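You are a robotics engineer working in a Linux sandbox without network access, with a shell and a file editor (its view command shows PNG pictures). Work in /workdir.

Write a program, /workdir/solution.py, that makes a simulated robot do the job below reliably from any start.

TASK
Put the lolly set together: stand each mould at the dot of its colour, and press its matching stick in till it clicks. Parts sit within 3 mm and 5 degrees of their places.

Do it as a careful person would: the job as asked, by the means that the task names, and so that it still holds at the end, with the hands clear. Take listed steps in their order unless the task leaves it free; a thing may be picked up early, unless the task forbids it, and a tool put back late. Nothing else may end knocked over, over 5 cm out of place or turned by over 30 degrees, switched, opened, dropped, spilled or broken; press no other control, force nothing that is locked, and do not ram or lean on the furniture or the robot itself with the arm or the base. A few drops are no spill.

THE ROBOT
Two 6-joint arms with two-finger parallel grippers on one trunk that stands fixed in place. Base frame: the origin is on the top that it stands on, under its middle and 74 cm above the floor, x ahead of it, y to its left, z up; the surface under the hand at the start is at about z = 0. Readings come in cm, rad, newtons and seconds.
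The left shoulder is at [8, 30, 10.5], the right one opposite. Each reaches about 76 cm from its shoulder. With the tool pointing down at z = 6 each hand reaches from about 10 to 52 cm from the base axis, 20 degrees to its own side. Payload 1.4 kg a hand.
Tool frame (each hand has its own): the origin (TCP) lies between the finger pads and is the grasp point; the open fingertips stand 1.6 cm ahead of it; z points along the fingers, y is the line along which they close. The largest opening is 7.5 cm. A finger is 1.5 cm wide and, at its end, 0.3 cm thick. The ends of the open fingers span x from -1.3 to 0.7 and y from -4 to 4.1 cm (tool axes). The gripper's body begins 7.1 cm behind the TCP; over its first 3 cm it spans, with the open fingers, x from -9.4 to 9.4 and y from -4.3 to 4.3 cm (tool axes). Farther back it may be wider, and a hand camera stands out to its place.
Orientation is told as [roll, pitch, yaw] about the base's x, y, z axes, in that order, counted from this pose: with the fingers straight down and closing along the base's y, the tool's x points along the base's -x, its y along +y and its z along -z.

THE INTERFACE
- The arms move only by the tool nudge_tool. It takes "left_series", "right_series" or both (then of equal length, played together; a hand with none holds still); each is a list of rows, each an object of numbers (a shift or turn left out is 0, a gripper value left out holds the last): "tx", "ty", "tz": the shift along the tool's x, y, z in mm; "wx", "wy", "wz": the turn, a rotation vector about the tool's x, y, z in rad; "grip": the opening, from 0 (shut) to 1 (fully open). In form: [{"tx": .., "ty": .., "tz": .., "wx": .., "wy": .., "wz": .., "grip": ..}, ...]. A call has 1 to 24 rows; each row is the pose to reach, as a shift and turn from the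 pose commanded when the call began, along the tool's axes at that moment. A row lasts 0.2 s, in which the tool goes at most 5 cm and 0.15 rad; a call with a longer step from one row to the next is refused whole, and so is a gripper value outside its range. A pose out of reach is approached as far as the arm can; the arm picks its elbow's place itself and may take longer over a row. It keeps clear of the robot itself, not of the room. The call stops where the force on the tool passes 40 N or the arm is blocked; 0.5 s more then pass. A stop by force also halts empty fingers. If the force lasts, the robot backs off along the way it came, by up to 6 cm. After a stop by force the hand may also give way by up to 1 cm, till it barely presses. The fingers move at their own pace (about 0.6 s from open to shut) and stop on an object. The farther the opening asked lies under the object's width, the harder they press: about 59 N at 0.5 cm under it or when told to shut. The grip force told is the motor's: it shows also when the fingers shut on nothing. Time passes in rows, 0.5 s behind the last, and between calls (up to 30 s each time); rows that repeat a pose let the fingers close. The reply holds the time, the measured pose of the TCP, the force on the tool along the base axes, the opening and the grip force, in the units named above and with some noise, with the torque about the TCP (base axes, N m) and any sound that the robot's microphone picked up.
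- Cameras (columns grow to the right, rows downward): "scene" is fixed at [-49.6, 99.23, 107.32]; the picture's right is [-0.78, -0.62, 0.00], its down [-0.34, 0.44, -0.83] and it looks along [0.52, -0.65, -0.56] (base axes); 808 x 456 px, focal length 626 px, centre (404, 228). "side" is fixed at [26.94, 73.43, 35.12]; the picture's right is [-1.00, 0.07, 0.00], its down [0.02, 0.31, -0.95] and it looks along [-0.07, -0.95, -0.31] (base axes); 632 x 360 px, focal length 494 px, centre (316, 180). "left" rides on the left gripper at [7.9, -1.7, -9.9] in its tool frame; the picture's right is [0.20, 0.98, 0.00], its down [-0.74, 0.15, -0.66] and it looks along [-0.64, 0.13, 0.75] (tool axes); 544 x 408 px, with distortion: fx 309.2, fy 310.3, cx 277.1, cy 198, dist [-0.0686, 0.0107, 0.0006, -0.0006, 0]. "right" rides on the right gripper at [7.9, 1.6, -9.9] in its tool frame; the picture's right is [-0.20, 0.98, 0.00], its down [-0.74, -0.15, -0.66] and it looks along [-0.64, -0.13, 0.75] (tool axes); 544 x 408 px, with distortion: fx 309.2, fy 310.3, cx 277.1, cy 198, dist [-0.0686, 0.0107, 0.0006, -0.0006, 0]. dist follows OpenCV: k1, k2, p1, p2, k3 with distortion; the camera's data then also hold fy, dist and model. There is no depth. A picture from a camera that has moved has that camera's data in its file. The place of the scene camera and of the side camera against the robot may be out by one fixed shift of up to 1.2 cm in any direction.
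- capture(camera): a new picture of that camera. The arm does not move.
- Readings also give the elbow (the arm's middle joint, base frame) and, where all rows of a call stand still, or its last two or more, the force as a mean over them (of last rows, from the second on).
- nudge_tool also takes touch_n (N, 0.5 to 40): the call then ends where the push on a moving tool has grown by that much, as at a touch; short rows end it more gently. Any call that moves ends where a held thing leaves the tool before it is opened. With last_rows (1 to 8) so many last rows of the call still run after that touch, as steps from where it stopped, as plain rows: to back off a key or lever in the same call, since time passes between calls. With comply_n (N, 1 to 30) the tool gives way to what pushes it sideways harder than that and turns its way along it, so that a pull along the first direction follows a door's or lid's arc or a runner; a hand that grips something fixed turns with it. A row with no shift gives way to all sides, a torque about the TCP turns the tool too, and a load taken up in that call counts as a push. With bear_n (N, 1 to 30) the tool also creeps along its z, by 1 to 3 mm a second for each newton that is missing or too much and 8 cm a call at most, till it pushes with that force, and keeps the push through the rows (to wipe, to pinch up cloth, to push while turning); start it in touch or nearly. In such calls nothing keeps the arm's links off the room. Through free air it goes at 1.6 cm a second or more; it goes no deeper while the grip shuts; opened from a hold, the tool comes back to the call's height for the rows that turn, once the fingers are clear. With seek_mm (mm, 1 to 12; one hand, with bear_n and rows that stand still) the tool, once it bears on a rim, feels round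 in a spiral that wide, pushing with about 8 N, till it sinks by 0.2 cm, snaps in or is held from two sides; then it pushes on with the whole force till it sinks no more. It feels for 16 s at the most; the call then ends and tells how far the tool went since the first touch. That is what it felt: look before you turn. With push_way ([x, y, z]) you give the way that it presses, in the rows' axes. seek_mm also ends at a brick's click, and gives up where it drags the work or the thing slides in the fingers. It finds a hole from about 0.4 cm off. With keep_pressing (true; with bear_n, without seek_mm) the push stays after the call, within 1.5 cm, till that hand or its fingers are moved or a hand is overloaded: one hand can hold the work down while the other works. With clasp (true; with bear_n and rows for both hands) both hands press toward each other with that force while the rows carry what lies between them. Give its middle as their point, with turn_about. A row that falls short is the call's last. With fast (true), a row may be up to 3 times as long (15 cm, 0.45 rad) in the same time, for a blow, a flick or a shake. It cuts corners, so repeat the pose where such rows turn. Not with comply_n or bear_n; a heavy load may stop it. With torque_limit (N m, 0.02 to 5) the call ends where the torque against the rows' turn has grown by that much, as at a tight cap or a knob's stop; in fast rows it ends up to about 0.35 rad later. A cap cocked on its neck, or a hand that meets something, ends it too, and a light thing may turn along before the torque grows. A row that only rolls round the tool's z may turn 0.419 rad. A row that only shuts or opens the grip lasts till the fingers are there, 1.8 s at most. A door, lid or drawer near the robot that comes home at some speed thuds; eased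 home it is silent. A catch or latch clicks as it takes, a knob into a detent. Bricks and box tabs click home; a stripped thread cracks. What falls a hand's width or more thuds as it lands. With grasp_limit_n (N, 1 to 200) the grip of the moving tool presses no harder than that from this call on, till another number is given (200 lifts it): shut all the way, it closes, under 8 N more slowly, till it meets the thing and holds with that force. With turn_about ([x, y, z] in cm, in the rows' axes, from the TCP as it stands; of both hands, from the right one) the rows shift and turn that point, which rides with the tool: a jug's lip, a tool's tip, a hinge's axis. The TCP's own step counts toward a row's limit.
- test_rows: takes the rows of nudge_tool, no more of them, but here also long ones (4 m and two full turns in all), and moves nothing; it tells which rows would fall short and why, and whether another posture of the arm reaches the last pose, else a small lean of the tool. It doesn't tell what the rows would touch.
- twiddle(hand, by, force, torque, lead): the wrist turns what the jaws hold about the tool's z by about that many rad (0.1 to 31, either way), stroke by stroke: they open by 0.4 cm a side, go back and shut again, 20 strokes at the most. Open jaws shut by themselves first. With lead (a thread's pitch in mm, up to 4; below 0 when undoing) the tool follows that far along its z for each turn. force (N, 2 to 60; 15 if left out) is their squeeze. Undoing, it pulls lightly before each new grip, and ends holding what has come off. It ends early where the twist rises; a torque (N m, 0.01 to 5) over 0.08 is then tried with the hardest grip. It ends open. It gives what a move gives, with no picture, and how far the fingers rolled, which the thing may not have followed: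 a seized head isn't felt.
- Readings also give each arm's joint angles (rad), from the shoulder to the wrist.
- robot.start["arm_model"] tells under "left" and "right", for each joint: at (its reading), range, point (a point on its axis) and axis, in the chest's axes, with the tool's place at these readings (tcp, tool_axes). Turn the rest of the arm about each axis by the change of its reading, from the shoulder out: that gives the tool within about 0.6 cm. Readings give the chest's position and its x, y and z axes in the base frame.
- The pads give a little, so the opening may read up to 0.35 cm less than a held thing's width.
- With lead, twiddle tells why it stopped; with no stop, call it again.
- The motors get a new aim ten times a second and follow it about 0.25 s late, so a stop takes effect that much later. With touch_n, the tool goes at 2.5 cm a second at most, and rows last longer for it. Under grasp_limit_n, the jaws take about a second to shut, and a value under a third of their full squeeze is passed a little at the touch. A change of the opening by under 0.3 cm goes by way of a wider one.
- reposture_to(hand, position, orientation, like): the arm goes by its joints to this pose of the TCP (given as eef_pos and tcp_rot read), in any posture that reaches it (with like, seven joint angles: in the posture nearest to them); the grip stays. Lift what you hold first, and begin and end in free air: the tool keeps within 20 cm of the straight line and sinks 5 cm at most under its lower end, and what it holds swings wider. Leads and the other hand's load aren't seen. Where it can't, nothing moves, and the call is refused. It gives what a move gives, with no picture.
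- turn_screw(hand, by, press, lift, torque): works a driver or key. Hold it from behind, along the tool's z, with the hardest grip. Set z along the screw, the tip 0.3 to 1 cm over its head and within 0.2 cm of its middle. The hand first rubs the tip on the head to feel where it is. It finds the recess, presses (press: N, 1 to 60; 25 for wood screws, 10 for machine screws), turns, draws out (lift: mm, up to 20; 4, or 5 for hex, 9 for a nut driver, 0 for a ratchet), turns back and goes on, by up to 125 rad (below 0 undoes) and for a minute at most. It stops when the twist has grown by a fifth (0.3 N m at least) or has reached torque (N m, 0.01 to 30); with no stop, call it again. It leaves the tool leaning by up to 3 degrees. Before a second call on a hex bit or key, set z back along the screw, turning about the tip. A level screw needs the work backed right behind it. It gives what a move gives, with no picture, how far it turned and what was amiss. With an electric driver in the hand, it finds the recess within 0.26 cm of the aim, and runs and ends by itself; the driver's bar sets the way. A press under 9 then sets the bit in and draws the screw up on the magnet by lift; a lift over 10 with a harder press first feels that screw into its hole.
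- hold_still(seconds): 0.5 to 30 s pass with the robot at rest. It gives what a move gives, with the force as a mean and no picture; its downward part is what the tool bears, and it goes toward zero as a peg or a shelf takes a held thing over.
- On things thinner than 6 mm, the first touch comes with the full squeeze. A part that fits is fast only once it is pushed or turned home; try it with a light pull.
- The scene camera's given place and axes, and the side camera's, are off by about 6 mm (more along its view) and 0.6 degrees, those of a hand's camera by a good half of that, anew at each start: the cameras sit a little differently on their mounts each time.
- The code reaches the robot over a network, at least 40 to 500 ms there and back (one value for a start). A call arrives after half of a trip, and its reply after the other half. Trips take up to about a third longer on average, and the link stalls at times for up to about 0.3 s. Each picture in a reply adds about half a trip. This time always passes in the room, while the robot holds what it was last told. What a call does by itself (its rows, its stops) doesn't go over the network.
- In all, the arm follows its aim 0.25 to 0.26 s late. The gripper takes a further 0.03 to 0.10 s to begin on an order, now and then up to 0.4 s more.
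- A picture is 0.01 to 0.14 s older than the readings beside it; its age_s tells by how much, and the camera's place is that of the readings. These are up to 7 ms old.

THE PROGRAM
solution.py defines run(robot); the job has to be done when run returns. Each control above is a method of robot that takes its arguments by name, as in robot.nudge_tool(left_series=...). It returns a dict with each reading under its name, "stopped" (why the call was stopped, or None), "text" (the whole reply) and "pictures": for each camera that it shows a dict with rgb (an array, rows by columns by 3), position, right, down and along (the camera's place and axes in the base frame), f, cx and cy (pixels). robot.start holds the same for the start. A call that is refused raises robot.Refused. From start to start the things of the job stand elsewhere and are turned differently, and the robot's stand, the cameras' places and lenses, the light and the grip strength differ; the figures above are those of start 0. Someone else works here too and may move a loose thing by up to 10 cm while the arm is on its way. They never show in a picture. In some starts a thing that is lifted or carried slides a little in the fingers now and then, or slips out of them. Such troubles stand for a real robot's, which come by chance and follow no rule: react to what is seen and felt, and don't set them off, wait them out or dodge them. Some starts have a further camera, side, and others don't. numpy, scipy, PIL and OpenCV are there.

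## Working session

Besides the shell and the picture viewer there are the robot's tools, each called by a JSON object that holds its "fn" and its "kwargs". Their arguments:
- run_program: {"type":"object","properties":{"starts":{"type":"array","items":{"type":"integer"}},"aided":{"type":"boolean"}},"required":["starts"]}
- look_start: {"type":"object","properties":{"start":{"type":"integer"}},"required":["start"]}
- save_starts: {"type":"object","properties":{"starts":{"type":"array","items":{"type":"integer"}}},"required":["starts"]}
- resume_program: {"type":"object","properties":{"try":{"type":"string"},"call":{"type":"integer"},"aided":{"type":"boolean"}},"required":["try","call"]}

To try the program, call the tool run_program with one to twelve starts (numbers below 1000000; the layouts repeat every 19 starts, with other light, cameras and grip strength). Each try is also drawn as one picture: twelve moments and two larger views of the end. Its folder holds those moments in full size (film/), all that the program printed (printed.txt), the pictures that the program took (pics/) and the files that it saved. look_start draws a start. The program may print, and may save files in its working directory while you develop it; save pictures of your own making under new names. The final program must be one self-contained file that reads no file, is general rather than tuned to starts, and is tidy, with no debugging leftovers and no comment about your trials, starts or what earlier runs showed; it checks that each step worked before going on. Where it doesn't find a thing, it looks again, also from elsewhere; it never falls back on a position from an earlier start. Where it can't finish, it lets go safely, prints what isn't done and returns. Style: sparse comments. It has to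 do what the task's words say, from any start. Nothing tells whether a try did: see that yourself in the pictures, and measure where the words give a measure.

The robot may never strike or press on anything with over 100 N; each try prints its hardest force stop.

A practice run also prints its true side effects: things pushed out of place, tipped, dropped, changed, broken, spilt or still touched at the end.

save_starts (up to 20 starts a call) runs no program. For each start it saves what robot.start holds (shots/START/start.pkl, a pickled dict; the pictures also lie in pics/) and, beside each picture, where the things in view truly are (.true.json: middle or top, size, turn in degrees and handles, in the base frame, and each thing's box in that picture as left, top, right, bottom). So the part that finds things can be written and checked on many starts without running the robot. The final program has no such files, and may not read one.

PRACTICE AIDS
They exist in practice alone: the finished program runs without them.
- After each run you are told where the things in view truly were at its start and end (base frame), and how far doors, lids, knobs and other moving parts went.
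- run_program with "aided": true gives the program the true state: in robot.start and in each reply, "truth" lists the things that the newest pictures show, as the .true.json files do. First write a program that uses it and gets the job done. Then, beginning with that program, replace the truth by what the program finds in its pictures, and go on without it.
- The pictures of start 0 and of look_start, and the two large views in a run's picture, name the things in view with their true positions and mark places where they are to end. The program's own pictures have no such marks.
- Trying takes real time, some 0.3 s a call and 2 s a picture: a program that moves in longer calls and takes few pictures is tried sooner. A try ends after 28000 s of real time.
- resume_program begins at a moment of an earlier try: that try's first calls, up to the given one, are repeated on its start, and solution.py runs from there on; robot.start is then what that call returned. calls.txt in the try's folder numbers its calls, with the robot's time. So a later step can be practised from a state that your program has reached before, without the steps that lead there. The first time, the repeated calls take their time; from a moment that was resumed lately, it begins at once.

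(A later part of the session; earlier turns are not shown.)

```bash
cd /workdir/src; cat b_vis.py
```

```text
# ---------------------------------------------------------------- pictures

def flat(P):
    return P[..., :2] / np.maximum(P[..., 2:], 1e-2)


def hull(P):
    return cv2.convexHull(flat(P).astype(np.float32), returnPoints=False)[:, 0]


def sample(image, uv):
    uv = uv.astype(np.float32)
    return cv2.remap(image, uv[..., 0], uv[..., 1], cv2.INTER_LINEAR, borderMode=cv2.BORDER_REPLICATE)


def grown(mask, pixels):
    return cv2.dilate(mask.astype(np.uint8), np.ones((2 * pixels + 1,) * 2, np.uint8)) > 0


def centroid(mask):
    m = cv2.moments(mask.astype(np.uint8), True)
    return np.array([m['m10'], m['m01']]) / max(m['m00'], 1)


def colour_balance(picture):
    rgb = np.asarray(picture['rgb'], np.float32) / 255
    hue, sat, val = cv2.split(cv2.cvtColor(rgb, cv2.COLOR_RGB2HSV))
    wood = rgb[(hue > 20) & (hue < 43) & (sat > 0.42) & (sat < 0.72) & (val > 0.4)]
    if len(wood) < 2000:
        return np.ones(3)
    gains = WOOD / np.median(wood / wood[:, :1], axis=0)
    return gains / gains.mean()


class View:
    """One picture, with its camera's pose and the pixels that the hand hides."""

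    def __init__(self, picture, gains):
        self.image = (np.asarray(picture['rgb']) * gains).astype(np.float32)
        self.size = self.image.shape[:2]
        self.f = np.array([picture['f'], picture.get('fy', picture['f'])])
        self.c = np.array([picture['cx'], picture['cy']])
        self.dist = np.array(picture.get('dist', np.zeros(5)), float)
        axes = np.array([picture['right'], picture['down'], picture['along']], float).T
        self.T = pose(Rotation.from_matrix(axes).as_matrix(), picture['position'])
        self.hidden = np.zeros(self.size, bool)
        self.smooth = cv2.GaussianBlur(self.image, (0, 0), 0.7)
        hue, sat, val = cv2.split(cv2.cvtColor(self.smooth / 255, cv2.COLOR_RGB2HSV))
        vivid = sat * val > np.where(sat > 0.7, 0.04, 0.07)
        self.masks = {colour: vivid & np.any([((hue - low) % 360 < high - low) & (sat > least)
                                              for low, high, least in ranges], axis=0)
                      for colour, ranges in COLOURS.items()}
        glare = grown(np.asarray(picture['rgb'])[..., 0] > 245, 1)  # overexposed wood looks pale yellow
        self.masks['yellow'] &= ~glare | (sat > 0.58)

    def pixels(self, P):
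        """Projects points given in the camera's frame."""
        x, y = np.moveaxis(flat(P), -1, 0)
        k1, k2, p1, p2, k3 = self.dist
        r2 = np.minimum(x * x + y * y, 2.5)
        g = 1 + r2 * (k1 + r2 * (k2 + r2 * k3))
        return np.stack([x * g + 2 * p1 * x * y + p2 * (r2 + 2 * x * x),
                         y * g + 2 * p2 * x * y + p1 * (r2 + 2 * y * y)], -1) * self.f + self.c

    def project(self, points):
        return self.pixels(apply(inv(self.T), points))

    def ray(self, uv):
        K = np.array([[self.f[0], 0, self.c[0]], [0, self.f[1], self.c[1]], [0, 0, 1]])
        d = np.append(cv2.undistortPoints(np.array([[uv]], float), K, self.dist), 1)
        return self.T[:3, :3] @ d / norm(d)

    def at_height(self, uv, z):
        d = self.ray(uv)
        return self.T[:3, 3] + d * (z - self.T[2, 3]) / min(d[2], -0.02)

    def cover(self, solids):
        """The pixels that convex solids cover."""
        mask = np.zeros(self.size, np.uint8)
        t = np.arange(4)[None, :, None] / 4
        for P in placed(inv(self.T), solids):
            if P[:, 2].min() > 0.5:
                H = P[hull(P)]
                rim = (H[:, None] * (1 - t) + np.roll(H, -1, 0)[:, None] * t).reshape(-1, 3)
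                corners = np.round(np.clip(self.pixels(rim), -3000, 3000) * 8).astype(np.int32)
                cv2.fillPoly(mask, [corners], 1, cv2.LINE_8, 3)
        return mask > 0

    def hiding(self, solids, margin=3):
        return self.hidden | grown(self.cover(solids), margin)

    def shows(self, uv, hidden):
        u, v = np.round(np.clip(uv, -10, 1e4)).astype(int).T
        ok = (u >= 4) & (u < self.size[1] - 4) & (v >= 4) & (v < self.size[0] - 4)
        ok[ok] = ~hidden[v[ok], u[ok]]
        return ok

    def blobs(self, colour, hidden, least=12):
        mask = (self.masks[colour] & ~hidden).astype(np.uint8)
        for operation in (cv2.MORPH_OPEN, cv2.MORPH_CLOSE):
            mask = cv2.morphologyEx(mask, operation, np.ones((3, 3)))
        n, labels, stats, _ = cv2.connectedComponentsWithStats(mask)
        return [labels == i for i in range(1, n) if stats[i, cv2.CC_STAT_AREA] >= least]

    def outline(self, solids, T):
        """Points and directions along the silhouette, in the solids' own frame."""
        C = inv(self.T) @ T
        rims = [P[hull(apply(C, P))] for P in solids]
        polygons = [flat(apply(C, R)) * self.f for R in rims]
        points, ways = [], []
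        for R, polygon in zip(rims, polygons):
            sides = norm(np.roll(polygon, -1, 0) - polygon, axis=1)
            run = np.append(0, np.cumsum(sides))
            at = np.arange(1.5, run[-1], max(3.0, run[-1] / 400))
            k = np.searchsorted(run, at) - 1
            D = (np.roll(R, -1, 0) - R)[k]
            P = R[k] + D * ((at - run[k]) / sides[k])[:, None]
            q = flat(apply(C, P)) * self.f
            free = np.ones(len(P), bool)
            for other in polygons:
                if other is not polygon:
                    e = np.roll(other, -1, 0) - other
                    n = np.c_[e[:, 1], -e[:, 0]] / (norm(e, axis=1)[:, None] + 1e-9)
                    free &= (q @ n.T - (other * n).sum(1)).max(1) > 1.0
            points.append(P[free])
            ways.append(D[free])
        return np.vstack(points), np.vstack(ways)

    def edges_near(self, uv, n, reach, mask):
        """Offsets along n to where the mask ends or, with no mask, the picture darkens."""
        t = np.arange(-reach - 3, reach + 3.01, 0.5)
        at = uv[:, None] + t[None, :, None] * n[:, None]
        aside = np.c_[-n[:, 1], n[:, 0]][:, None]
        profile = sum(sample(self.image, at + k * aside) for k in (-1, 0, 1)) / 3
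        step = profile[:, :-3] - profile[:, 3:]
        t = (t[:-3] + t[3:]) / 2
        strength = norm(step, axis=2) / 1.7
        if mask is None:
            strength, gate = strength * (step.sum(2) > 0), 1
        else:
            m = np.pad(sample(mask.astype(np.float32), at), ((0, 0), (4, 4)), mode='edge')
            gate = (0.5 + 0.5 * np.maximum(m[:, :-11], m[:, 2:-9])) * (1 - m[:, 10:-1])
        peak = np.zeros(strength.shape, bool)
        peak[:, 2:-2] = (strength[:, 2:-2] >= strength[:, 1:-3]) & (strength[:, 2:-2] > strength[:, 3:-1])
        score = np.sqrt(strength) * gate * peak * np.exp(-0.5 * (t / reach) ** 2) * (abs(t) <= reach + 0.5)
        i, k = np.arange(len(uv)), np.clip(score.argmax(1), 2, len(t) - 3)
        a, b, c = strength[i, k - 2], strength[i, k], strength[i, k + 2]
        offset = t[k] + np.clip(0.5 * (a - c) / np.minimum(a - 2 * b + c, -1e-6), -0.5, 0.5)
        return offset, (score[i, k] > 1.5) & (b > 7)

    def align(self, T, prior, sigma, P, targets, n, scale):
        """Robust Gauss-Newton steps that bring model points P onto their target edges."""
        sigma = np.append(sigma[:3], np.radians(sigma[3:]))
        for _ in range(3):
            C = inv(self.T) @ T
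            X = apply(C, P)
            uv = self.pixels(X)
            miss = ((uv - targets) * n).sum(1)
            G = np.stack([((self.pixels(X + 1e-4 * C[:3, k]) - uv) * n).sum(1) / 1e-4 for k in range(3)], 1)
            J = np.c_[G, np.cross(P, G)]
            weight = 0.5 / (1 + (miss / scale) ** 2) ** 2
            off = inv(prior) @ T
            pull = np.append(off[:3, 3], rotvec(off)) / sigma ** 2
            d = -np.linalg.solve(J.T @ (J * weight[:, None]) + np.diag(sigma ** -2.0), J.T @ (weight * miss) + pull)
            T = T @ pose(rot(d[3:]), d[:3])
        return T, ((self.project(apply(T, P)) - targets) * n).sum(1)

    def fit(self, edges, prior, sigma, start=None, reaches=(12, 8, 5, 3, 2)):
        """Fits a pose to the picture; gives it with the share of the edges in view that agree.

        edges(T) lists (points, directions, colour mask, hidden pixels); sigma is the
        prior's spread along and about its own axes, in cm and degrees.
        """
        T = prior if start is None else start
        for reach in reaches:
            found, seen = [], 0
            for P, D, mask, hidden in edges(T):
                uv = self.project(apply(T, P))
                e = self.project(apply(T, P + 1e-3 * D)) - uv
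                n = np.c_[e[:, 1], -e[:, 0]] / (norm(e, axis=1)[:, None] + 1e-12)
                k = self.shows(uv, hidden)
                if k.any():
                    offset, ok = self.edges_near(uv[k], n[k], reach, mask)
                    found.append(np.c_[P[k], uv[k] + offset[:, None] * n[k], n[k]][ok])
                    seen += k.sum()
            if seen < 25:
                return T, 0.0
            F = np.vstack(found)
            T, miss = self.align(T, prior, sigma, F[:, :3], F[:, 3:5], F[:, 5:], 0.7 * reach)
        return T, (abs(miss) < 1.0).sum() / seen


def fit_mount(view, side, width):
    """Where the camera sits on the hand, from the outline of the open fingers."""
    s = view.smooth
    dark = (s.max(2) < 95) & (s[..., 0] > s[..., 2] - 4) & (np.ptp(s, axis=2) < 30)
    fingers = finger_solids(width)

    def edges(T):
        P, D = view.outline(fingers, T)
        k = (P[:, 2] > -5.3) & (view.project(apply(T, P))[:, 1] < 300)
        return [(P[k], D[k], dark, view.hidden)]

    T, share = view.fit(edges, view.T @ inv(MOUNTS[side]), [0.35] * 3 + [0.3] * 3, reaches=(24, 16, 10, 6, 3, 2))
    return inv(T) @ view.T, share


def fit_part(view, kind, colour, prior, sigma, hidden, floor=-9.0, **options):
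    """Fits a part's silhouette, and a mould's inner rim, leaving out what lies under the floor height."""

    def edges(T):
        P, D = view.outline(SHAPES[kind], T)
        k = apply(T, P)[:, 2] > floor
        groups = [(P[k], D[k], view.masks[colour], hidden)]
        eye = apply(inv(T), view.T[:3, 3])
        if kind == 'mould' and eye[2] > 1:
            P, D = INNER_RIM
            k = (np.cross(D, UP) * (eye - P)).sum(1) > 0.15 * norm(D, axis=1) * norm(eye)
            groups.append((P[k], D[k], None, hidden))
        return groups

    return view.fit(edges, prior, sigma, **options)


def in_holder(kind, T):
    return kind == 'stick' and tilt(T[:3, 2]) < 25


def silhouette(view, kind, T):
    return view.cover(placed(T, SHAPES[kind][:2 if in_holder(kind, T) else None]))


def overlap(a, b):
    return np.count_nonzero(a & b) / max(np.count_nonzero(a | b), 1)


def middle(kind, T):
    return apply(T, [0, 0, -4.4 if kind == 'mould' else 0.8])


def centred(view, kind, T, blob, hidden, level=False):
    """Shifts a pose, level or across the view, till its silhouette sits on the blob."""
    aim = centroid(blob)
    for i in range(3):
        p = middle(kind, T)
        uv = view.project(p)
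        if i:
            uv = uv + aim - centroid(cover)
        else:
            uv = aim
        q = view.at_height(uv, p[2]) if level else view.T[:3, 3] + view.ray(uv) * norm(p - view.T[:3, 3])
        T = shift(*(q - p)) @ T
        cover = silhouette(view, kind, T) & ~hidden
        if not cover.any():
            break
    return T, overlap(cover, blob)


def on_table(p):
    return 5 < p[0] < 55 and -66 < p[1] < 44


def refit(view, kind, colour, guess, blob, hidden, spread=2.5):
    """Fits a pose to a blob; the score, up to 1, weighs both its edges and its area."""
    upright = abs(guess[:3, :3].T @ UP)
    floor = guess[2, 3] - 0.7 if in_holder(kind, guess) else -9
    if kind == 'mould' and tilt(guess[:3, 2]) < 25 and abs(guess[2, 3] - SEAT_Z - 1) < 2:
        floor = PLATE_Z
    T, share = fit_part(view, kind, colour, guess, [1.0] * 3 + list(spread + 8 * upright), hidden, floor)
    return T, share * overlap(silhouette(view, kind, T) & ~hidden, blob)


def best_of(fits):
    return max(fits, key=lambda fit: fit[1], default=(None, 0.0))


def best_refit(view, kind, colour, guesses, blob, hidden):
    """The best fit from some guesses; a mould's two ends look much alike, so both are tried."""
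    T, score = best_of(refit(view, kind, colour, guess, blob, hidden) for guess in guesses)
    if score and kind == 'mould' and tilt(T[:3, 2]) > 25:
        rival = refit(view, kind, colour, T @ END_FOR_END, blob, hidden)
        if rival[1] > score + 0.08:
            return rival
    return T, score


def find_part(view, kind, colour, hidden):
    """The best pose in the picture for a part that rests as it was laid out."""
    fits = []
    for blob in view.blobs(colour, hidden, 40):
        T, _ = centred(view, kind, RESTS[kind], blob, hidden, True)
        if on_table(middle(kind, T)) and 0.25 < blob.sum() / (silhouette(view, kind, T).sum() + 1) < 2.5:
            guesses = [centred(view, kind, pose(rz(yaw)) @ RESTS[kind], blob, hidden, True)
                       for yaw in range(0, 360, 15)]
            guesses = [guess for guess, match in sorted(guesses, key=lambda g: -g[1])[:5] if match > 0.5]
            fits.append(best_refit(view, kind, colour, guesses, blob, hidden))
    return best_of(fits)


def track_part(view, kind, colour, T, hidden):
    """A part's pose near the one last seen."""
    near = grown(silhouette(view, kind, T), 6)
    blobs = [blob for blob in view.blobs(colour, hidden, 40) if (blob & near).any()]
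    if not blobs:
        return None, 0.0
    blob = np.any(blobs, axis=0)
    return best_refit(view, kind, colour, [T, centred(view, kind, T, blob, hidden)[0]], blob, hidden)


def crossing(sights):
    """The point nearest to the rays through the blobs' middles."""
    rays = [(view.T[:3, 3], view.ray(centroid(blob))) for view, blob, _ in sights]
    across = [np.eye(3) - np.outer(d, d) for _, d in rays]
    return np.linalg.solve(sum(across), sum(A @ eye for A, (eye, _) in zip(across, rays)))


def solve_part(sights, kind, colour):
    """A part's pose, however it lies, from sights of it (view, blob, hidden) from several sides."""
    centre = crossing(sights)
    guesses = [pose(R, centre - R @ middle(kind, np.eye(4))) for R in ATTITUDES]
    for n, keep in zip(range(1, len(sights) + 1), (120, 24, 12)):
        guesses.sort(key=lambda T: -sum(centred(view, kind, T, *rest)[1] for view, *rest in sights[:n]))
        del guesses[keep:]
    fits = []
    for T in guesses:
        for spread in (8, 1):
            scores = []
            for view, blob, hidden in sights[::-1]:
                T, score = refit(view, kind, colour, centred(view, kind, T, blob, hidden)[0], blob, hidden, spread)
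                scores.append(score)
        fits.append((T, np.mean(scores)))
    return best_of(fits)


def find_dots(view):
    dots = []
    for colour in COLOURS:
        for blob in view.blobs(colour, view.hidden):
            uv = centroid(blob)
            p = view.at_height(uv, PLATE_Z)
            expected = cv2.contourArea(view.project(DOT[0] + p * [1, 1, 0]).astype(np.float32))
            if 0.55 < blob.sum() / (expected + 1e-6) < 1.8:
                dots.append((colour, p, uv))
    return dots


def stand_guesses(view, slots):
    """Poses of the stand that its dots suggest, each with the slots by colour and the dots used."""
    dots, guesses = find_dots(view), []
    for (ca, a, _), (cb, b, _) in permutations(dots, 2):
        ya, yb = (slots[ca], slots[cb]) if slots else SLOT_YS[[0, 3]]
        if ca == cb or yb < ya or not 0.8 < norm(b - a) / (yb - ya) < 1.25:
            continue
        T = pose(rz(heading(b - a) - 90), (a + b) / 2) @ shift(-DOT_X, -(ya + yb) / 2, -PLATE_Z)
        used = {}
        for y in SLOT_YS:
            spot = a + (b - a) * (y - ya) / (yb - ya)
            used.update({c: (y, uv) for c, p, uv in dots
                         if norm(p - spot) < 0.9 and (not slots or slots[c] == y)})
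        if slots or len({y for y, _ in used.values()}) == 4:
            guesses.append((T, slots or {c: y for c, (y, _) in used.items()}, list(used.values())))
    return sorted(guesses, key=lambda guess: -len(guess[2]))[:4]


def fit_stand(view, prior, slots, seated, hidden, dots):
    """Fits the stand's plate, holes and dots, and the parts seated in it (solids by colour)."""
    sigma, start = [3, 3, 1.5, 3, 3, 8], prior
    if dots:
        P = np.repeat([[DOT_X, y, PLATE_Z] for y, _ in dots], 2, 0)
        targets = np.repeat([uv for _, uv in dots], 2, 0)
        start, _ = view.align(prior, prior, sigma, P, targets, np.tile(np.eye(2), (len(dots), 1)), 30)

    def edges(T):
        behind = hidden | grown(view.cover(placed(T, sum(seated.values(), []))), 4)
        groups = [(*PLATE, None, behind)]
        for colour, y in slots.items():
            groups.append((HOLE[0] + [0, y, 0], HOLE[1], None, behind))
            groups.append((DOT[0] + [DOT_X, y, 0], DOT[1], view.masks[colour], behind))
        for colour, solids in seated.items():
            P, D = (part[::3] for part in view.outline(solids, T))
            k = P[:, 2] > PLATE_Z + 0.3
            groups.append((P[k], D[k], view.masks[colour], hidden))
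        return groups

    return view.fit(edges, prior, sigma, start, (12, 8, 5, 3, 2) if dots else (20, 12, 8, 5, 3, 2))
```

```bash
cd /workdir/src; cat c_arm.py; cat z_dev.py
```

```text
# ---------------------------------------------------------------- arms

class Setback(Exception):
    """A step did not come off."""


class OutOfReach(Setback):
    pass


class Chain:
    """An arm's kinematics, to tell which poses it reaches."""
    JOINTS = [0, 1, 3, 4, 5, 6]

    def __init__(self, model, chest):
        self.at = np.array(model['at'])[self.JOINTS]
        self.limits = np.array(model['range'])[self.JOINTS]
        self.points = np.array(model['point'])[self.JOINTS] + chest
        axes = np.array(model['axis'], float)[self.JOINTS]
        self.axes = axes / norm(axes, axis=1)[:, None]
        self.tool = pose(Rotation.from_matrix(np.array(model['tool_axes']).T).as_matrix(), model['tcp'] + chest)

    def forward(self, q):
        T, points, axes = np.eye(4), [], []
        for angle, point, axis in zip(q - self.at, self.points, self.axes):
            points.append(apply(T, point))
            axes.append(T[:3, :3] @ axis)
            T = T @ turned(np.eye(4), rot(axis * angle), point)
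        T = T @ self.tool
        return T, np.hstack([np.cross(axes, T[:3, 3] - points), axes]).T

    def solve(self, T, margin=0.04):
        q, weight = np.append(self.at[:5], 0), np.array([1, 1, 1, 20, 20, 20])
        q[0] += np.radians(heading(T[:3, 3] - self.points[0]) - heading(self.tool[:3, 3] - self.points[0]))
        for _ in range(40):
            F, J = self.forward(q)
            miss = np.append(T[:3, 3] - F[:3, 3], rotvec(T[:3, :3] @ F[:3, :3].T)) * weight
            if norm(miss) < 0.02:
                return q
            J = J * weight[:, None]
            d = np.linalg.solve(J.T @ J + 0.5 * np.eye(6), J.T @ miss)
            last = q
            q = np.clip(q + d * min(1, 0.5 / abs(d).max()), self.limits[:, 0] + margin, self.limits[:, 1] - margin)
            if abs(q - last).max() < 1e-4:
                break
        return None


class Arm:
    def __init__(self, robot, side, readings):
        self.robot, self.side, self.readings = robot, side, readings
        self.chain = Chain(readings['arm_model'][side], np.array(readings['chest position'], float))
        self.base = self.chain.points[0] * [1, 1, 0]
        self.mount, self.calibrated = MOUNTS[side], False
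        self.gains = colour_balance(readings['pictures'][side])
        self.bend = np.eye(4)  # the hand's true attitude against the one read
        self.aim = self.read()
        self.load, self.held_width = None, 0.0  # the load is (kind, colour, its pose in the tool)
        self.clicked, self.dropped_at = False, None

    def read(self):
        R = Rotation.from_euler('xyz', self.readings[self.side + '_tcp_rot']).as_matrix()
        return pose(R @ DOWN, self.readings[self.side + '_eef_pos'])

    @property
    def pose(self):
        return self.read() @ self.bend

    @property
    def width(self):
        return self.readings[self.side + '_gripper_width']

    @property
    def joints(self):
        return np.array(self.readings[self.side + '_joint angles'])[Chain.JOINTS]

    def points(self):
        """Points on the hand and its load, in the tool's frame."""
        load = [filled(placed(self.load[2], SHAPES[self.load[0]]))] if self.load else []
        return np.vstack([hand_points(self.width)] + load)

    def calibrate(self, picture):
        if not self.calibrated and self.width > 7:
            mount, share = fit_mount(View(picture, self.gains), self.side, self.width)
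            if share > 0.5:
                self.mount, self.calibrated = mount, True

    def look(self):
        picture = self.robot.capture(camera=self.side)['pictures'][self.side]
        self.calibrate(picture)
        view = View(picture, self.gains)
        view.T = self.pose @ self.mount
        view.hidden = view.hiding(placed(self.pose, hand_solids(self.width)), 2)
        return view

    def level(self, view, T):
        """Corrects the hand's attitude by T, a pose seen to be tilted but known to be level."""
        before = self.pose
        fix = turned(np.eye(4), onto(T[:3, 2], UP), before[:3, 3])
        self.bend = inv(self.read()) @ fix @ before
        view.T = fix @ view.T
        return fix @ T

    def reaches(self, T):
        return self.chain.solve(T @ inv(self.bend)) is not None

    def leaning(self, T, pivot=None, most=60):
        """T, leant outwards about the pivot as little as the wrist's range allows."""
        out = (T[:3, 3] - self.base) * [1, 1, 0]
        axis = np.cross(out / norm(out), UP)
        for lean in np.radians([a for a in (*range(12), *range(12, 61, 3)) if a <= most]):
            L = turned(T, rot(axis * lean), T[:3, 3] if pivot is None else pivot)
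            if self.reaches(L):
                return L
        raise OutOfReach(f'the {self.side} hand cannot reach {np.round(T[:3, 3])}')

    def route(self, goal):
        """Poses on the way to the goal by the joints, which keeps the wrist in its range."""
        start, end = self.joints, self.chain.solve(goal @ inv(self.bend))
        if end is None:
            raise OutOfReach(f'the {self.side} hand cannot reach {np.round(goal[:3, 3])}')
        distance, angle = apart(self.pose, goal)
        steps = np.linspace(0, 1, int(max(distance / 3, angle / 14, abs(end - start).max() / 0.4)) + 2)
        return [self.chain.forward(start + t * (end - start))[0] @ self.bend for t in steps]

    def play(self, aims, grip=None):
        """Sends commanded poses as rows; false if the arm fell short."""
        for first in range(0, len(aims), 24):
            rows = []
            for T in aims[first:first + 24]:
                D = inv(self.aim) @ T
                values = np.append(10 * D[:3, 3], rotvec(D)).tolist()
                rows.append(dict(zip(('tx', 'ty', 'tz', 'wx', 'wy', 'wz'), values)))
                if grip is not None:
                    rows[-1]['grip'] = float(np.clip(grip / 7.5, 0, 1))
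            reply = self.robot.nudge_tool(**{self.side + '_series': rows})
            self.readings.update(reply)
            short = reply['stopped'] or 'out of reach' in reply['text']
            self.aim = self.read() if short else T
            self.clicked |= 'snap' in reply['text'] or 'click' in reply['text']
            if self.load and self.width < self.held_width / 2 - 0.2:
                self.load, self.dropped_at = None, self.pose[:3, 3]
                raise Setback(f'a part has slipped out of the {self.side} hand')
            if reply['stopped']:
                raise Setback(f'the {self.side} arm was stopped: {reply["stopped"]}')
            if short:
                return False
        return True

    def line(self, start, end, step):
        distance, angle = apart(start, end)
        n = int(max(1, np.ceil(distance / step), np.ceil(angle / 7)))
        return [between(start, end, (i + 1) / n) for i in range(n)]

    def move(self, *goals, step=3.0, grip=None):
        aims = [self.aim]
        for goal in goals:
            aims += self.line(aims[-1], goal @ inv(self.bend), step)
        self.play(aims[1:] + aims[-1:], grip)
        distance, angle = apart(self.pose, goals[-1])
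        if distance > 3 or angle > 10:
            raise Setback(f'the {self.side} hand did not arrive')

    def nudge(self, goal, firm=1.0):
        """Moves by what is missing to the goal, which takes up the arm's sag and lag."""
        now, target = self.read(), goal @ inv(self.bend)
        most = firm * np.array([0.5, 0.5, 0.9])
        lead = np.clip(self.aim[:3, 3] - now[:3, 3], -most, most)
        twist = np.clip(rotvec(self.aim[:3, :3] @ now[:3, :3].T), -0.03 * firm, 0.03 * firm)
        aim = pose(rot(twist) @ target[:3, :3], target[:3, 3] + lead)
        return self.play(self.line(self.aim, aim, 1.0) + [aim])

    def reach_to(self, goal):
        if apart(self.pose, goal)[0] > 1:
            self.move(goal, step=1.5)
        for _ in range(3):
            distance, angle = apart(self.pose, goal)
            if distance < 0.15 and angle < 1 or not self.nudge(goal):
                break

    def open(self, width):
        self.load = None
        self.play([self.aim] * 4, width)

    def take(self, kind, colour, T, girth):
        """Shuts the fingers on a part at T, which squares it between the pads."""
        grip, opening = inv(self.pose) @ T, self.width
        across = max(grip[:3, :2].T, key=lambda axis: abs(axis[1]))
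        grip = pose(onto(across, np.array([0, np.sign(across[1]), 0]))) @ grip
        grip[1, 3] = 0
        self.play([self.aim] * 5, 0)
        if not girth - 0.9 < self.width < girth + 0.4:
            self.open(opening)
            raise Setback(f'the {self.side} hand missed the {colour} {kind}')
        self.load, self.held_width = (kind, colour, grip), self.width




# ======== dev hooks
import os, traceback, time
np.set_printoptions(precision=2, suppress=True, linewidth=200)
_moves = []; _f = None; _n = [0]; _truth = {}
def tr(*a):
    _f.write(' '.join(str(x) for x in a) + '\n'); _f.flush()
def pv(T): return f'{T[:3,3]} {np.degrees(rotvec(T))}'
DROPS = dict(mould=2, stick=1); _job = []; _rng = []
def _inject(robot, name, k):
    if name != 'nudge_tool': return
    (key, rows), = k.items(); arm = getattr(_job[0], key.split('_')[0])
    if not arm.load or 'grip' in rows[0] or all(a.load for a in _job[0].arms): return
    kind = arm.load[0]
    if not DROPS.get(kind): return
    if not _rng: _rng.append(np.random.default_rng(int(abs(sum(robot.start['left_eef_pos']) * 1000 + robot.start['pictures']['left']['rgb'][::7, ::7].sum()))))
    for i in range(len(rows)):
        if _rng[0].random() < (1 / 110 if kind == 'mould' else 1 / 110):
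            DROPS[kind] -= 1
            rows = rows[:min(i + 1, 16)]; last = rows[-1]
            r = robot.nudge_tool(**{key: rows + [dict(last, grip=min(1, (arm.width + 1.2) / 7.5))] * 4})
            r = robot.nudge_tool(**{key: [dict(tx=0, grip=0)] * 4})
            _print(f'#{_n[0]} INJECT', arm.load[:2], arm.side, np.round(r[arm.side + '_eef_pos'])); tr(f'#{_n[0]} INJECT', arm.load[:2], arm.side, r[arm.side + '_eef_pos'])
            r['stopped'] = 'injected'; return r
class Spy:
    def __init__(s, r): s.r = r; s.start = r.start; s.Refused = r.Refused
    def __getattr__(s, name):
        def call(**k):
            r = _inject(s.r, name, k) or getattr(s.r, name)(**k); _n[0] += 1
            for t in r.get('truth', []) or []: _truth[t['name']] = t
            if name != 'capture':
                ex = [l for l in r['text'].split('\n') if l and not l.startswith(('left_', 'right_', 'time', 'chest')) and 'joints allow' not in l]
                if ex or r['stopped']: tr(f'  #{_n[0]} TEXT', r['stopped'], ex)
            return r
        return call
def wrap(owner, name, after):
    old = getattr(owner, name) if not isinstance(owner, dict) else owner[name]
    def new(*a, **k):
        r = old(*a, **k); after(r, *a, **k); return r
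    if isinstance(owner, dict): owner[name] = new
    else: setattr(owner, name, new)
def announce(owner, name):
    old = getattr(owner, name)
    def new(s, *a, **k):
        tr(f'#{_n[0]} t={s.left.readings["time"]} == {name}', [x.side if isinstance(x, Arm) else x for x in a if isinstance(x, (str, Arm))]); return old(s, *a, **k)
    setattr(owner, name, new)
def _played(r, s, aims, grip=None, **k):
    R = s.read(); A = aims[-1]; _moves.append((s.side, A, R, s.readings[s.side + '_joint angles'], s.readings[s.side + '_wrist_force'], s.readings[s.side + '_torque'], len(aims), _n[0]))
    tr(f'  #{_n[0]} {s.side[0]} n={len(aims)} at {R[:3,3]} off {R[:3,3]-A[:3,3]} {np.degrees(rotvec(R[:3,:3]@A[:3,:3].T))} F {np.array(s.readings[s.side+"_wrist_force"])} w {s.width}', k or '')
wrap(Arm, 'play', _played)
wrap(Job, '__init__', lambda r, s, robot: _job.append(s))
_views = []
def _looked(v, s): v.n = _n[0]; v.side = s.side; v.gains = s.gains; v.hid0 = np.packbits(v.hidden); v.marks = []; _flush(); _views.append(v)
wrap(Arm, 'look', _looked)
def _flush(keep=3):
    while len(_views) > keep:
        v = _views.pop(0); S = 2
        a = cv2.resize(np.clip(v.image[..., ::-1], 0, 255).astype(np.uint8), None, fx=S, fy=S, interpolation=cv2.INTER_CUBIC)
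        for uv, col in v.marks:
            for u in (uv + .5) * S - .5:
                if abs(u).max() < 5000: cv2.circle(a, (int(round(u[0])), int(round(u[1]))), 1, col, -1)
        os.makedirs('ov', exist_ok=True); cv2.imwrite(f'ov/{v.n:03d}.jpg', a, [1, 88])
def mark(v, P, col):
    if hasattr(v, 'marks'): v.marks.append((v.project(P), col))
def mark_part(v, kind, T, col=(255, 255, 0)): mark(v, apply(T, v.outline(SHAPES[kind], T)[0]), col)
_last = {}
wrap(globals(), 'fit_part', lambda r, v, kind, *a, **k: _last.update(part=r, view=v, kind=kind))
_vlog = []; _depth = [0]
def vlog(name):
    old = globals()[name]
    def new(v, *a, **k):
        _depth[0] += 1; T = v.T.copy()
        try: r = old(v, *a, **k)
        finally: _depth[0] -= 1
        if not _depth[0] and hasattr(v, 'n'):
            import zlib
            pk = lambda x: ('mask', zlib.compress(np.packbits(x).tobytes())) if isinstance(x, np.ndarray) and x.dtype == bool and x.ndim == 2 else x
            _vlog.append((name, v.n, v.side, v.gains, T, pk(v.hidden), [pk(x) for x in a], k, r, dict(_truth)))
        return r
    globals()[name] = new
for _name in (): vlog(_name)
wrap(globals(), 'fit_stand', lambda r, *a, **k: _last.setdefault('stands', []).append(round(float(r[1]), 2)))
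def _found(r, v, kind, colour, *a, **k):
    if r[0] is None: return tr(f'  #{_n[0]} find {colour} {kind}: none')
    mark_part(v, kind, r[0]); T = r[0]; t = _truth.get(f'{colour} lolly {kind}')
    tr(f'  #{_n[0]} find {colour} {kind} {r[1]:.2f} mid {middle(kind,T)} zaxis {T[:3,2]} xhead {heading(T[:3,0]):.1f}', (t['centre'], t['yaw']) if t else '')
wrap(globals(), 'find_part', _found)
wrap(globals(), 'track_part', _found)
def _stand(r, s, arm, v):
    t = _truth.get('lolly stand')
    if r:
        mark(v, apply(s.stand, np.vstack([PLATE[0]] + [HOLE[0] + [0, y, 0] for y in SLOT_YS])), (255, 0, 255))
        tr(f'  #{_n[0]} stand {_last.pop("stands", None)} {s.stand[:3,3]} {heading(s.stand[:3,0]):.1f} bend {np.degrees(rotvec(arm.bend))}', (t['centre'], t['yaw'] + 90) if t else '')
    else: tr(f'  #{_n[0]} stand NOT SEEN', _last.pop('stands', None))
wrap(Job, 'see_stand', _stand)
def _load(T, s, arm, v, *a, **k):
    mark_part(v, arm.load[0], T); tr(f'  #{_n[0]} load {_last["part"][1]:.2f} tool in part {inv(arm.load[2])[:3,3]} lean {np.degrees(np.arccos(abs(arm.load[2][2,2]))):.1f}')
wrap(Job, 'see_load', _load)
wrap(Job, 'measure', lambda r, s, *a, **k: tr(f'  #{_n[0]} MEASURE {pv(r)} tip {apply(r, [0, 0, -LENGTH[s.right.load[0]]])}'))
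wrap(Arm, 'calibrate', lambda r, s, p: s.calibrated or tr('NOT CALIBRATED', s.side))
wrap(Job, 'plan_grip', lambda g, s, kind, colour: tr(f'  #{_n[0]} PLAN {g.arm.side} at {g.tool[:3,3]} z {g.tool[:3,2]} y {g.tool[:3,1]} open {g.opening:.1f}'))
def _seated(r, s, v, kind, colour, *a):
    T, share = _last['part']; mark_part(v, kind, T); tr(f'  #{_n[0]} SEATED {r} {kind} {share:.2f} {pv(inv(s.seat(colour)) @ T)}')
wrap(Job, 'in_seat', _seated)
def _solved(r, sights, kind, colour):
    for v, _, _ in sights: mark_part(v, kind, r[0], (255, 255, 255))
    tr('  SOLVE', [v.n for v, _, _ in sights]); _found(r, sights[-1][0], kind, colour)
wrap(globals(), 'solve_part', _solved)
for _name in ('survey', 'grasp', 'hand_over', 'stand_mould', 'press_stick', 'let_go', 'fit', 'search', 'study', 'regroup', 'lay_down', 'find_stand', 'park'): announce(Job, _name)
_print = print
def print(*a):
    if a[0] == 'Stopped:': tr(traceback.format_exc())
    tr(f'#{_n[0]} PRINT', *a); _print(f'#{_n[0]}', *a)
_run = run
def run(robot):
    global _f
    _f = open('trace.txt', 'w'); t0 = time.process_time()
    for t in robot.start.get('truth', []): _truth[t['name']] = t
    try: _run(Spy(robot))
    except Exception:
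        tr(traceback.format_exc()); print(traceback.format_exc().split('\n')[-2])
    import pickle; pickle.dump((_moves, {k: v for k, v in robot.start.items() if k != 'pictures'}), open('moves.pkl', 'wb'))
    pickle.dump(_vlog, open('vlog.pkl', 'wb'))
    _flush(0); print('calls', _n[0], 'cpu', round(time.process_time() - t0))
```

```bash
cd /workdir/src; sed -n 1,420p d_job.py
```

```text
# ---------------------------------------------------------------- grips

Grip = namedtuple('Grip', 'arm tool opening girth')  # tool is the tool's pose in the part's frame

TOP_GRIP = {'mould': tool([0, 0, -0.3], 0, 10), 'stick': tool([0, 0, 2.9], 0, 15)}
SIDE_GRIP_HEIGHTS = {'mould': (-6.6, -7.6, -5.6, -4.0, -2.5, -1.2), 'stick': (-3.4, -4.4, 2.6)}


def gripped_solid(kind, grip):
    return next(P for P in SHAPES[kind][::-1] if P[:, 2].min() < grip[2, 3] < P[:, 2].max())


def girth(kind, grip):
    return np.ptp(gripped_solid(kind, grip) @ grip[:3, 1])


def from_top(grip):
    return grip[2, 2] < -0.75 and grip[2, 3] > -2 and abs(grip[1, 1]) > 0.7


def leaves_top_free(kind, grip):
    return grip[2, 3] < (-5.0 if kind == 'mould' else -2.6) and grip[2, 0] < -0.6 and grip[2, 2] > -0.2


def grips(kind, T):
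    """Ways to grip a part at T, each with a cost."""
    if tilt(T[:3, 2]) < 40:
        for flip, lean in product((np.eye(4), HALF_TURN), (0, 10, -8)):
            yield flip @ TOP_GRIP[kind] @ pose(ry(-lean)), abs(lean) / 20
        return
    lowest = apply(T, np.vstack(SHAPES[kind]))[:, 2].min()
    for across in (T[:3, 0], -T[:3, 0], T[:3, 1], -T[:3, 1]):
        if abs(across[2]) > 0.72:
            continue
        down = across * across[2] - UP
        down /= norm(down)
        R = np.c_[np.cross(across, down), across, down]
        for rank, height in enumerate(SIDE_GRIP_HEIGHTS[kind]):
            p = apply(T, [0, 0, height])
            back = max(0.5, lowest + 2.05 - p[2])
            for lean in (15, 0, 30, 45, -15) if back < 1.3 else ():
                yield inv(T) @ pose(R @ ry(-lean), p - back * down), 0.2 * rank + abs(lean - 15) / 40 + abs(across[2])


# ---------------------------------------------------------------- the job

PARKED = {'left': tool([24, 32, 18], -20), 'right': tool([22, -34, 18], 20)}
SURVEY = {'left': [((35, 18, 3), -80), ((35, 6, 3), -80)],
          'right': [((34, -16, 3), 0), ((35, -45, 8), -70), ((42, -45, 8), -55)]}
SEARCH_SPOTS = list(product((18, 32, 44), range(-56, 33, 14)))
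MEETING_POINT = [24, -1, 17]
SPARE_SPOTS = [(19, 0), (19, 10), (19, -10)]


class Job:
    def __init__(self, robot):
        self.robot = robot
        readings = dict(robot.start)
        self.left, self.right = self.arms = [Arm(robot, side, readings) for side in ('left', 'right')]
        self.parts = {}  # poses of loose parts, by (kind, colour)
        self.last_seen = {}
        self.rails = {}
        self.fitted = set()
        self.stand = self.slots = None
        self.setbacks = 0

    # ---- what is known

    def seat(self, colour):
        return self.stand @ shift(0, self.slots[colour], SEAT_Z)

    def known(self):
        return {**self.parts, **{key: self.seat(key[1]) for key in self.fitted}}

    def solids(self, keep):
        return [P for key, T in self.known().items() if keep(*key) for P in placed(T, SHAPES[key[0]])]

    def obstacles(self, but=None):
        stand = [] if self.stand is None else [apply(self.stand, block(9.4, 23.6, 0, PLATE_Z))]
        return self.solids(lambda *key: key != but) + stand + list(self.rails.values())

    def others(self, view, kind, colour):
        """Pixels to ignore when looking for a part: the hand, and its like-coloured mate and dot."""
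        solids = self.solids(lambda k, c: c == colour and k != kind)
        if self.stand is not None:
            solids.append(apply(self.stand, DOT[0] + [DOT_X, self.slots[colour], 0]))
        return view.hiding(solids)

    def landing(self, origin, way):
        """Where a line down from above comes to just over the table or a known thing."""
        relief = Relief(self.obstacles(), 0.6, 0)
        points = (origin + way * (z - origin[2]) / min(way[2], -0.02) for z in range(14, 0, -1))
        return next(p for p in points if relief.clearance(p[None]) < 2.5)

    def note(self, kind, colour, T):
        self.parts[kind, colour] = T
        self.last_seen[kind, colour] = middle(kind, T)
        if in_holder(kind, T) and T[2, 3] < SEAT_Z - 0.7:
            self.rails[colour] = apply(T, RAIL)

    # ---- looking

    def see_stand(self, arm, view):
        hidden, seated = view.hidden, {}
        if arm.load:
            kind, _, held = arm.load
            hidden = view.hiding(placed(arm.pose @ held, SHAPES[kind]), 4)
        for kind, colour in self.fitted:
            seated.setdefault(colour, []).extend(placed(shift(0, self.slots[colour], SEAT_Z), SHAPES[kind][:2]))
        guesses = stand_guesses(view, self.slots)
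        if self.slots:
            guesses = guesses[:1] + [(self.stand, self.slots, ())]
        fits = [(*fit_stand(view, T, slots, seated, hidden, dots), slots) for T, slots, dots in guesses]
        T, share, slots = max(fits, key=lambda fit: fit[1], default=(None, 0, None))
        if share < 0.5 or tilt(T[:3, 2]) > 10:
            return False
        self.stand, self.slots = arm.level(view, T), slots
        return True

    def see_part(self, view, kind, colour, near=0.5, anew=0.7):
        """Updates a part's pose if it fits the picture well enough near its last place, or anew."""
        hidden, score = self.others(view, kind, colour), 0
        if (kind, colour) in self.parts:
            T, score = track_part(view, kind, colour, self.parts[kind, colour], hidden)
        if score < near:
            T, rival = find_part(view, kind, colour, hidden)
            if rival < max(anew, score + 0.15):
                return False
        self.note(kind, colour, T)
        return True

    def see_load(self, arm, view, floor=-9.0, fresh=False):
        """Measures how the held part sits in the fingers; the last measure stays unless it has slid."""
        kind, colour, held = arm.load
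        closing, loose = abs(held[1, :3]) > 0.7, 3 if fresh else 1
        sigma = np.append(np.where(closing, 0.01 * loose, 0.6), np.where(closing, 6.0, 0.15 * loose))
        before, hidden = arm.pose @ held, self.others(view, kind, colour)
        T, share = best_of(fit_part(view, kind, colour, before, sigma, hidden, floor, reaches=reaches)
                           for reaches in ((4, 3, 2), (20, 12, 8, 5, 3, 2)))
        if share < 0.5:
            slid = [arm.pose @ pose(ry(angle), [x, 0, z]) @ held
                    for angle, x, z in product(range(-40, 41, 8), (-1, 0, 1), (-1, 0, 1))]
            seen = view.masks[colour] & ~hidden
            slid.sort(key=lambda S: -overlap(view.cover(placed(S, SHAPES[kind])) & ~hidden, seen))
            T, share = best_of([(T, share)] + [fit_part(view, kind, colour, S, sigma, hidden, floor) for S in slid[:4]])
        if fresh and kind == 'mould':
            T, share = best_of([(T, share + 0.1), fit_part(view, kind, colour, T @ END_FOR_END, sigma, hidden, floor)])
        if share < 0.35:
            raise Setback(f'the {colour} {kind} is not seen in the hand')
        rim, tip = ring(4.8, 2.6, 0), np.array([[0, 0, -LENGTH[kind]]])
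        rim_moved, tip_moved = (norm(view.project(apply(T, P)) - view.project(apply(before, P)), axis=1).mean()
                                for P in (rim, tip))
        tip_shows = apply(T, tip)[0, 2] > floor + 0.1 and view.shows(view.project(apply(T, tip)), hidden)[0]
        if fresh or rim_moved > 2 or tip_shows and tip_moved > 1:
            arm.load = kind, colour, inv(arm.pose) @ T
        return arm.pose @ arm.load[2]

    def look_at(self, arm, spot, yaw):
        """Takes a picture with the spot just over the fingers."""
        goal = tool([*spot[:2], 23 if arm.load else 18], yaw) @ shift(x=6)
        for _ in range(2):
            camera = arm.leaning(goal) @ arm.mount
            sight = camera[:3, :3] @ [0, -0.3, 1]
            seen = camera[:3, 3] + sight * (spot[2] - camera[2, 3]) / min(sight[2], -0.4)
            goal = shift(*(spot - seen)[:2]) @ goal
        self.travel(arm, arm.leaning(goal, most=40), floor=3.5 if arm.load else SEAT_Z + 4.5)
        return arm.look()

    def lookouts(self, arm, spot, turns):
        """Pictures of a spot from the sides that the arm reaches."""
        for turn in turns:
            try:
                yield self.look_at(arm, spot, heading(spot - arm.base) + turn + 7 * (self.setbacks % 3))
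            except OutOfReach:
                pass

    def sweep(self, first, arms):
        """Pictures of the whole table, beginning around a given spot."""
        spots = sorted((np.array([x, y, 2.0]) for x, y in SEARCH_SPOTS), key=lambda spot: norm(spot - first))
        turns = (0, -60, 60)
        for spot, turn in [(self.landing(first, -UP), t) for t in turns] + [(s, t) for t in turns for s in spots]:
            arm = min(arms, key=lambda arm: abs(norm(spot - arm.base) - 30) + 100 * (norm(spot - arm.base) < 20))
            for view in self.lookouts(arm, spot, [turn]):
                yield arm, view

    def survey(self):
        for arm in self.arms:
            arm.calibrate(self.robot.start['pictures'][arm.side])
            arm.move(arm.leaning(shift(z=18 - arm.pose[2, 3]) @ arm.pose))
        for arm, kind in zip(self.arms, SHAPES):
            for spot, yaw in SURVEY[arm.side]:
                view = self.look_at(arm, np.array(spot), yaw)
                if arm is self.right and self.stand is None:
                    self.see_stand(arm, view)
                for colour in COLOURS:
                    if (kind, colour) in self.parts:
                        self.see_part(view, kind, colour, 0.8, 0.8)
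                    elif not self.see_part(view, kind, colour, anew=0.55):
                        self.last_seen[kind, colour] = np.array(spot)
        if self.stand is None:
            self.find_stand()

    def find_stand(self):
        first = np.array(SURVEY['right'][0][0]) if self.stand is None else self.stand[:3, 3]
        for arm, view in self.sweep(first, [self.right]):
            if self.see_stand(arm, view):
                return view
        raise Setback('the stand is not found')

    def view_slot(self, colour):
        view = self.look_at(self.right, self.seat(colour)[:3, 3] - 2 * UP, self.facing())
        if not self.see_stand(self.right, view):
            self.find_stand()
            view = self.look_at(self.right, self.seat(colour)[:3, 3] - 2 * UP, self.facing())
            self.see_stand(self.right, view)
        return view

    def facing(self):
        """The yaw that faces the row of slots from the right arm's side."""
        across = self.stand[:3, 0]
        return heading(across * np.sign(across @ (self.stand[:3, 3] - self.right.base)))

    def sights(self, arm, view, kind, colour):
        """The blobs in a picture that could be a lost part."""
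        self.see_stand(arm, view)
        hidden, mate = self.others(view, kind, colour), 'stick' if kind == 'mould' else 'mould'
        if (mate, colour) in self.known():
            T, score = track_part(view, mate, colour, self.known()[mate, colour], view.hidden)
            if score > 0.35:
                hidden = hidden | view.hiding(placed(T, SHAPES[mate]))
        return [(view, blob, hidden) for blob in sorted(view.blobs(colour, hidden, 150), key=lambda b: -b.sum())
                if on_table(view.at_height(centroid(blob), 3))]

    def study(self, arm, kind, colour, spot):
        """Looks at a spot from several sides for a lost part."""
        found = []
        for view in self.lookouts(arm, spot, (-50, 50, 0)):
            sights = self.sights(arm, view, kind, colour)
            found += sorted(sights, key=lambda s: norm(centroid(s[1]) - view.project(spot)) / s[1].sum() ** 0.5)[:1]
        T, score = solve_part(found, kind, colour) if len(found) > 1 else (None, 0)
        if score > 0.55 and on_table(middle(kind, T)):
            self.note(kind, colour, T)
        return (kind, colour) in self.parts

    def search(self, kind, colour):
        studied = []
        for arm, view in self.sweep(self.last_seen[kind, colour], self.arms):
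            for _, blob, _ in self.sights(arm, view, kind, colour):
                spot = self.landing(view.T[:3, 3], view.ray(centroid(blob)))
                if sum(norm(spot - other) < 5 for other in studied) < 2:
                    studied.append(spot)
                    if self.study(arm, kind, colour, spot):
                        return
        raise Setback(f'the {colour} {kind} is not found')

    # ---- moving about

    def travel(self, arm, goal, opening=None, alone=True, floor=3.5):
        """Goes up, across and down, clear of all known things and of the other hand."""
        other = self.left if arm is self.right else self.right
        route = arm.route(goal)
        if alone and min(norm((T - other.pose)[:2, 3]) for T in route) < 28:
            self.park(other)
        relief, points = Relief(self.obstacles(), 2.0, floor), arm.points()
        height = max(T[2, 3] + 1.2 - relief.clearance(apply(T, points)) for T in route)
        way = []
        for T in route:
            with suppress(OutOfReach):
                way.append(arm.leaning(shift(z=height - T[2, 3]) @ T) if T[2, 3] < height else T)
        arm.move(*way, goal, grip=opening)

    def park(self, arm):
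        goal = arm.leaning(shift(z=5 if arm.load else 0) @ PARKED[arm.side])
        if apart(arm.pose, goal)[0] > 3:
            self.travel(arm, goal, alone=False)

    def either_way(self, arm, T, grip):
        """Of a part's two like poses, the one that the arm grips with the least turn of its wrist."""
        out = T[:3, 3] - arm.base
        return min((T, T @ HALF_TURN), key=lambda P: (P @ grip)[:3, 0] @ out)

    # ---- fetching

    def plan_grip(self, kind, colour):
        """The best grip that an arm reaches and that has room for the fingers."""
        T, options = self.parts[kind, colour], []
        floor = apply(T, np.vstack(SHAPES[kind]))[:, 2].min()
        for margin, tight in ((0.4, 0), (0, 1.5)):
            relief = Relief(self.obstacles((kind, colour)), margin, floor)
            for grip, cost in grips(kind, T):
                size, G = girth(kind, grip), T @ grip
                own = [apply(T, P) for P in SHAPES[kind] if P is not gripped_solid(kind, grip)]
                room = 9 if from_top(grip) else Relief(own, 0.2, -9).clearance(apply(G, hand_points(size)))
                for rank, spare in enumerate((2.6, 1.6, 0.8)):
                    clear = min(room, relief.clearance(apply(G, hand_points(size + spare))))
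                    for arm in self.arms if clear > -0.7 else ():
                        direct = from_top(grip) if arm is self.right else leaves_top_free(kind, grip)
                        twist = 1 + G[:3, 0] @ (G[:3, 3] - arm.base) / norm(G[:3, 3] - arm.base)
                        total = cost + tight + 0.3 * rank + 3 * max(0, 0.1 - clear) + 0.2 * twist + 2 * (not direct)
                        options.append((total, Grip(arm, grip, size + spare, size)))
        for _, grip in sorted(options, key=lambda option: option[0]):
            with suppress(OutOfReach):
                if all(grip.arm.reaches(T @ grip.tool @ pose(rz(turn))) for turn in (-5, 5)):
                    grip.arm.leaning(shift(z=7) @ T @ grip.tool, most=20)
                    return grip
        raise Setback(f'there is no way to grip the {colour} {kind}')

    def watch(self, arm, kind, colour, near):
        """Looks again at the part to pick and at its neighbours; gives how far it has moved."""
        view, before = arm.look(), self.parts[kind, colour]
        if not self.see_part(view, kind, colour, near):
            del self.parts[kind, colour]
            raise Setback(f'the {colour} {kind} is not where it was')
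        for key, T in list(self.parts.items()):
            if key != (kind, colour) and view.shows(view.project([middle(key[0], T)]), view.hidden)[0]:
                self.see_part(view, *key, near=0.7)
        return apart(before, self.parts[kind, colour])

    def grasp(self, kind, colour):
        def goal(height):
            G = self.parts[kind, colour] @ grip.tool
            away = UP - G[:3, 1] * G[2, 1]
            aside = max(0, apply(inv(grip.tool), middle(kind, np.eye(4)))[0] - 1) if height > 5 else 0
            return arm.leaning(shift(*(height * away / norm(away))) @ G @ shift(x=aside))

        for look in range(4):
            grip = self.plan_grip(kind, colour)
            arm = grip.arm
            distance, angle = apart(arm.pose, goal(7))
            if look and distance < 2 and angle < 15:
                break
            self.travel(arm, goal(7), grip.opening)
            self.watch(arm, kind, colour, 0.45)
        if abs(arm.width - grip.opening) > 0.3:
            arm.open(grip.opening)
        for height in (3.5, 0, 0):
            arm.reach_to(goal(height))
            distance, angle = self.watch(arm, kind, colour, 0.3)
            if distance > 1.5 or angle > 15:
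                raise Setback(f'the {colour} {kind} has moved')
            if apart(arm.pose, goal(0))[0] < 0.3:
                break
        arm.take(kind, colour, self.parts.pop((kind, colour)), grip.girth)
        return arm

    def lift(self, arm):
        kind, _, held = arm.load
        start, T = arm.pose, arm.pose @ held
        upright = from_top(inv(held))
        for rise in (2, 4, 6.5):
            way = T[:3, 2] if upright else UP
            arm.nudge(arm.leaning(shift(*(rise * way)) @ start, T[:3, 3] - 0.8 * UP))
        self.see_load(arm, arm.look(), T[2, 3] if upright and kind == 'stick' else -9, True)

    def lay_down(self, arm):
        """Puts the load on the free table between the arms, where the left hand can take it."""
        kind, colour, held = arm.load
        relief, points, options = Relief(self.obstacles(), 3, 0), arm.points(), []
        for (rank, spot), yaw, lean in product(enumerate(SPARE_SPOTS), range(-180, 180, 15), range(0, 61, 15)):
            G = tool([*spot, 0], yaw, lean)
            G[2, 3] = -apply(G, points)[:, 2].min()
            T = G @ held
            turn = abs((heading(T[:3, 2]) + 240) % 360 - 180)
            if relief.clearance(apply(G, points)) > -0.1:
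                options.append((middle(kind, T)[2] + turn / 60 + 0.3 * rank, G))
        goal = next((G for _, G in sorted(options, key=lambda option: option[0]) if arm.reaches(G)), None)
        if goal is None:
            raise Setback(f'there is no room to put the {colour} {kind} down')
        self.travel(arm, arm.leaning(shift(z=4) @ goal))
        arm.reach_to(shift(z=0.1) @ goal)
        self.let_go(arm, 7.5)

    def let_go(self, arm, opening):
        kind, colour, held = arm.load
        self.note(kind, colour, arm.pose @ held)
        arm.open(opening)
        arm.move(arm.leaning(shift(z=4.5) @ arm.pose), step=1.5)

    def meeting(self):
        """The pose of the left hand's load at which the right hand can take it from the top."""
        left, right = self.arms
        kind, colour, held = left.load
        quarter = min(range(4), key=lambda k: (rz(90 * k) @ held[2, :3])[1])
        relief = Relief(self.obstacles(), 2.0, 0)
        for tip in (55, 45, 65, 35, 75):
            T = pose(rx(tip) @ rz(90 * quarter), MEETING_POINT)
            if (T @ TOP_GRIP[kind])[:3, 0] @ [1, 0, 1] > 0:
                T, held, quarter = T @ HALF_TURN, held @ HALF_TURN, quarter + 2
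            points = np.vstack([apply(T @ inv(held), left.points()), apply(T @ TOP_GRIP[kind], hand_points(5))])
            T = shift(z=max(0, 1.5 - relief.clearance(points))) @ T
            if left.reaches(T @ inv(held)) and all(right.reaches(T @ TOP_GRIP[kind] @ shift(z=z)) for z in (0, -5)):
                left.load = kind, colour, held
                return T
        raise Setback(f'the {colour} {kind} cannot be handed over')

    def hand_over(self):
        left, right = self.arms
        self.travel(left, self.meeting() @ inv(left.load[2]))
        T = self.see_load(left, left.look())
        kind, colour, held = left.load
        hand = placed(inv(held), hand_solids(left.width))
        self.travel(right, right.leaning(T @ TOP_GRIP[kind] @ shift(2.5, 0, -9)), 4.8, alone=False)
        for back in (4.5, 0, 0):
            view = right.look()
            hidden, near = view.hiding(placed(T, hand)), grown(silhouette(view, kind, T), 30)
            blobs = [blob for blob in view.blobs(colour, view.hidden, 300) if (blob & near).any()]
            guesses = [T] + [centred(view, kind, T, blob, hidden)[0] for blob in blobs]
            for _ in range(2):
                fits = [fit_part(view, kind, colour, G, [1, 1, 1, 6, 6, 6], view.hiding(placed(G, hand)))
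                        for G in guesses]
                guesses = [G for G, _ in fits]
            T, share = best_of(fits)
            if share < 0.5:
                raise Setback(f'the {colour} {kind} is not seen for the handover')
            right.reach_to(T @ TOP_GRIP[kind] @ shift(back / 5, 0, -back))
        right.take(kind, colour, T, girth(kind, TOP_GRIP[kind]))
        left.open(7.5)
        left.move(left.pose @ shift(2, 0, -6))
        self.see_load(right, right.look(), fresh=True)
        self.park(left)
```

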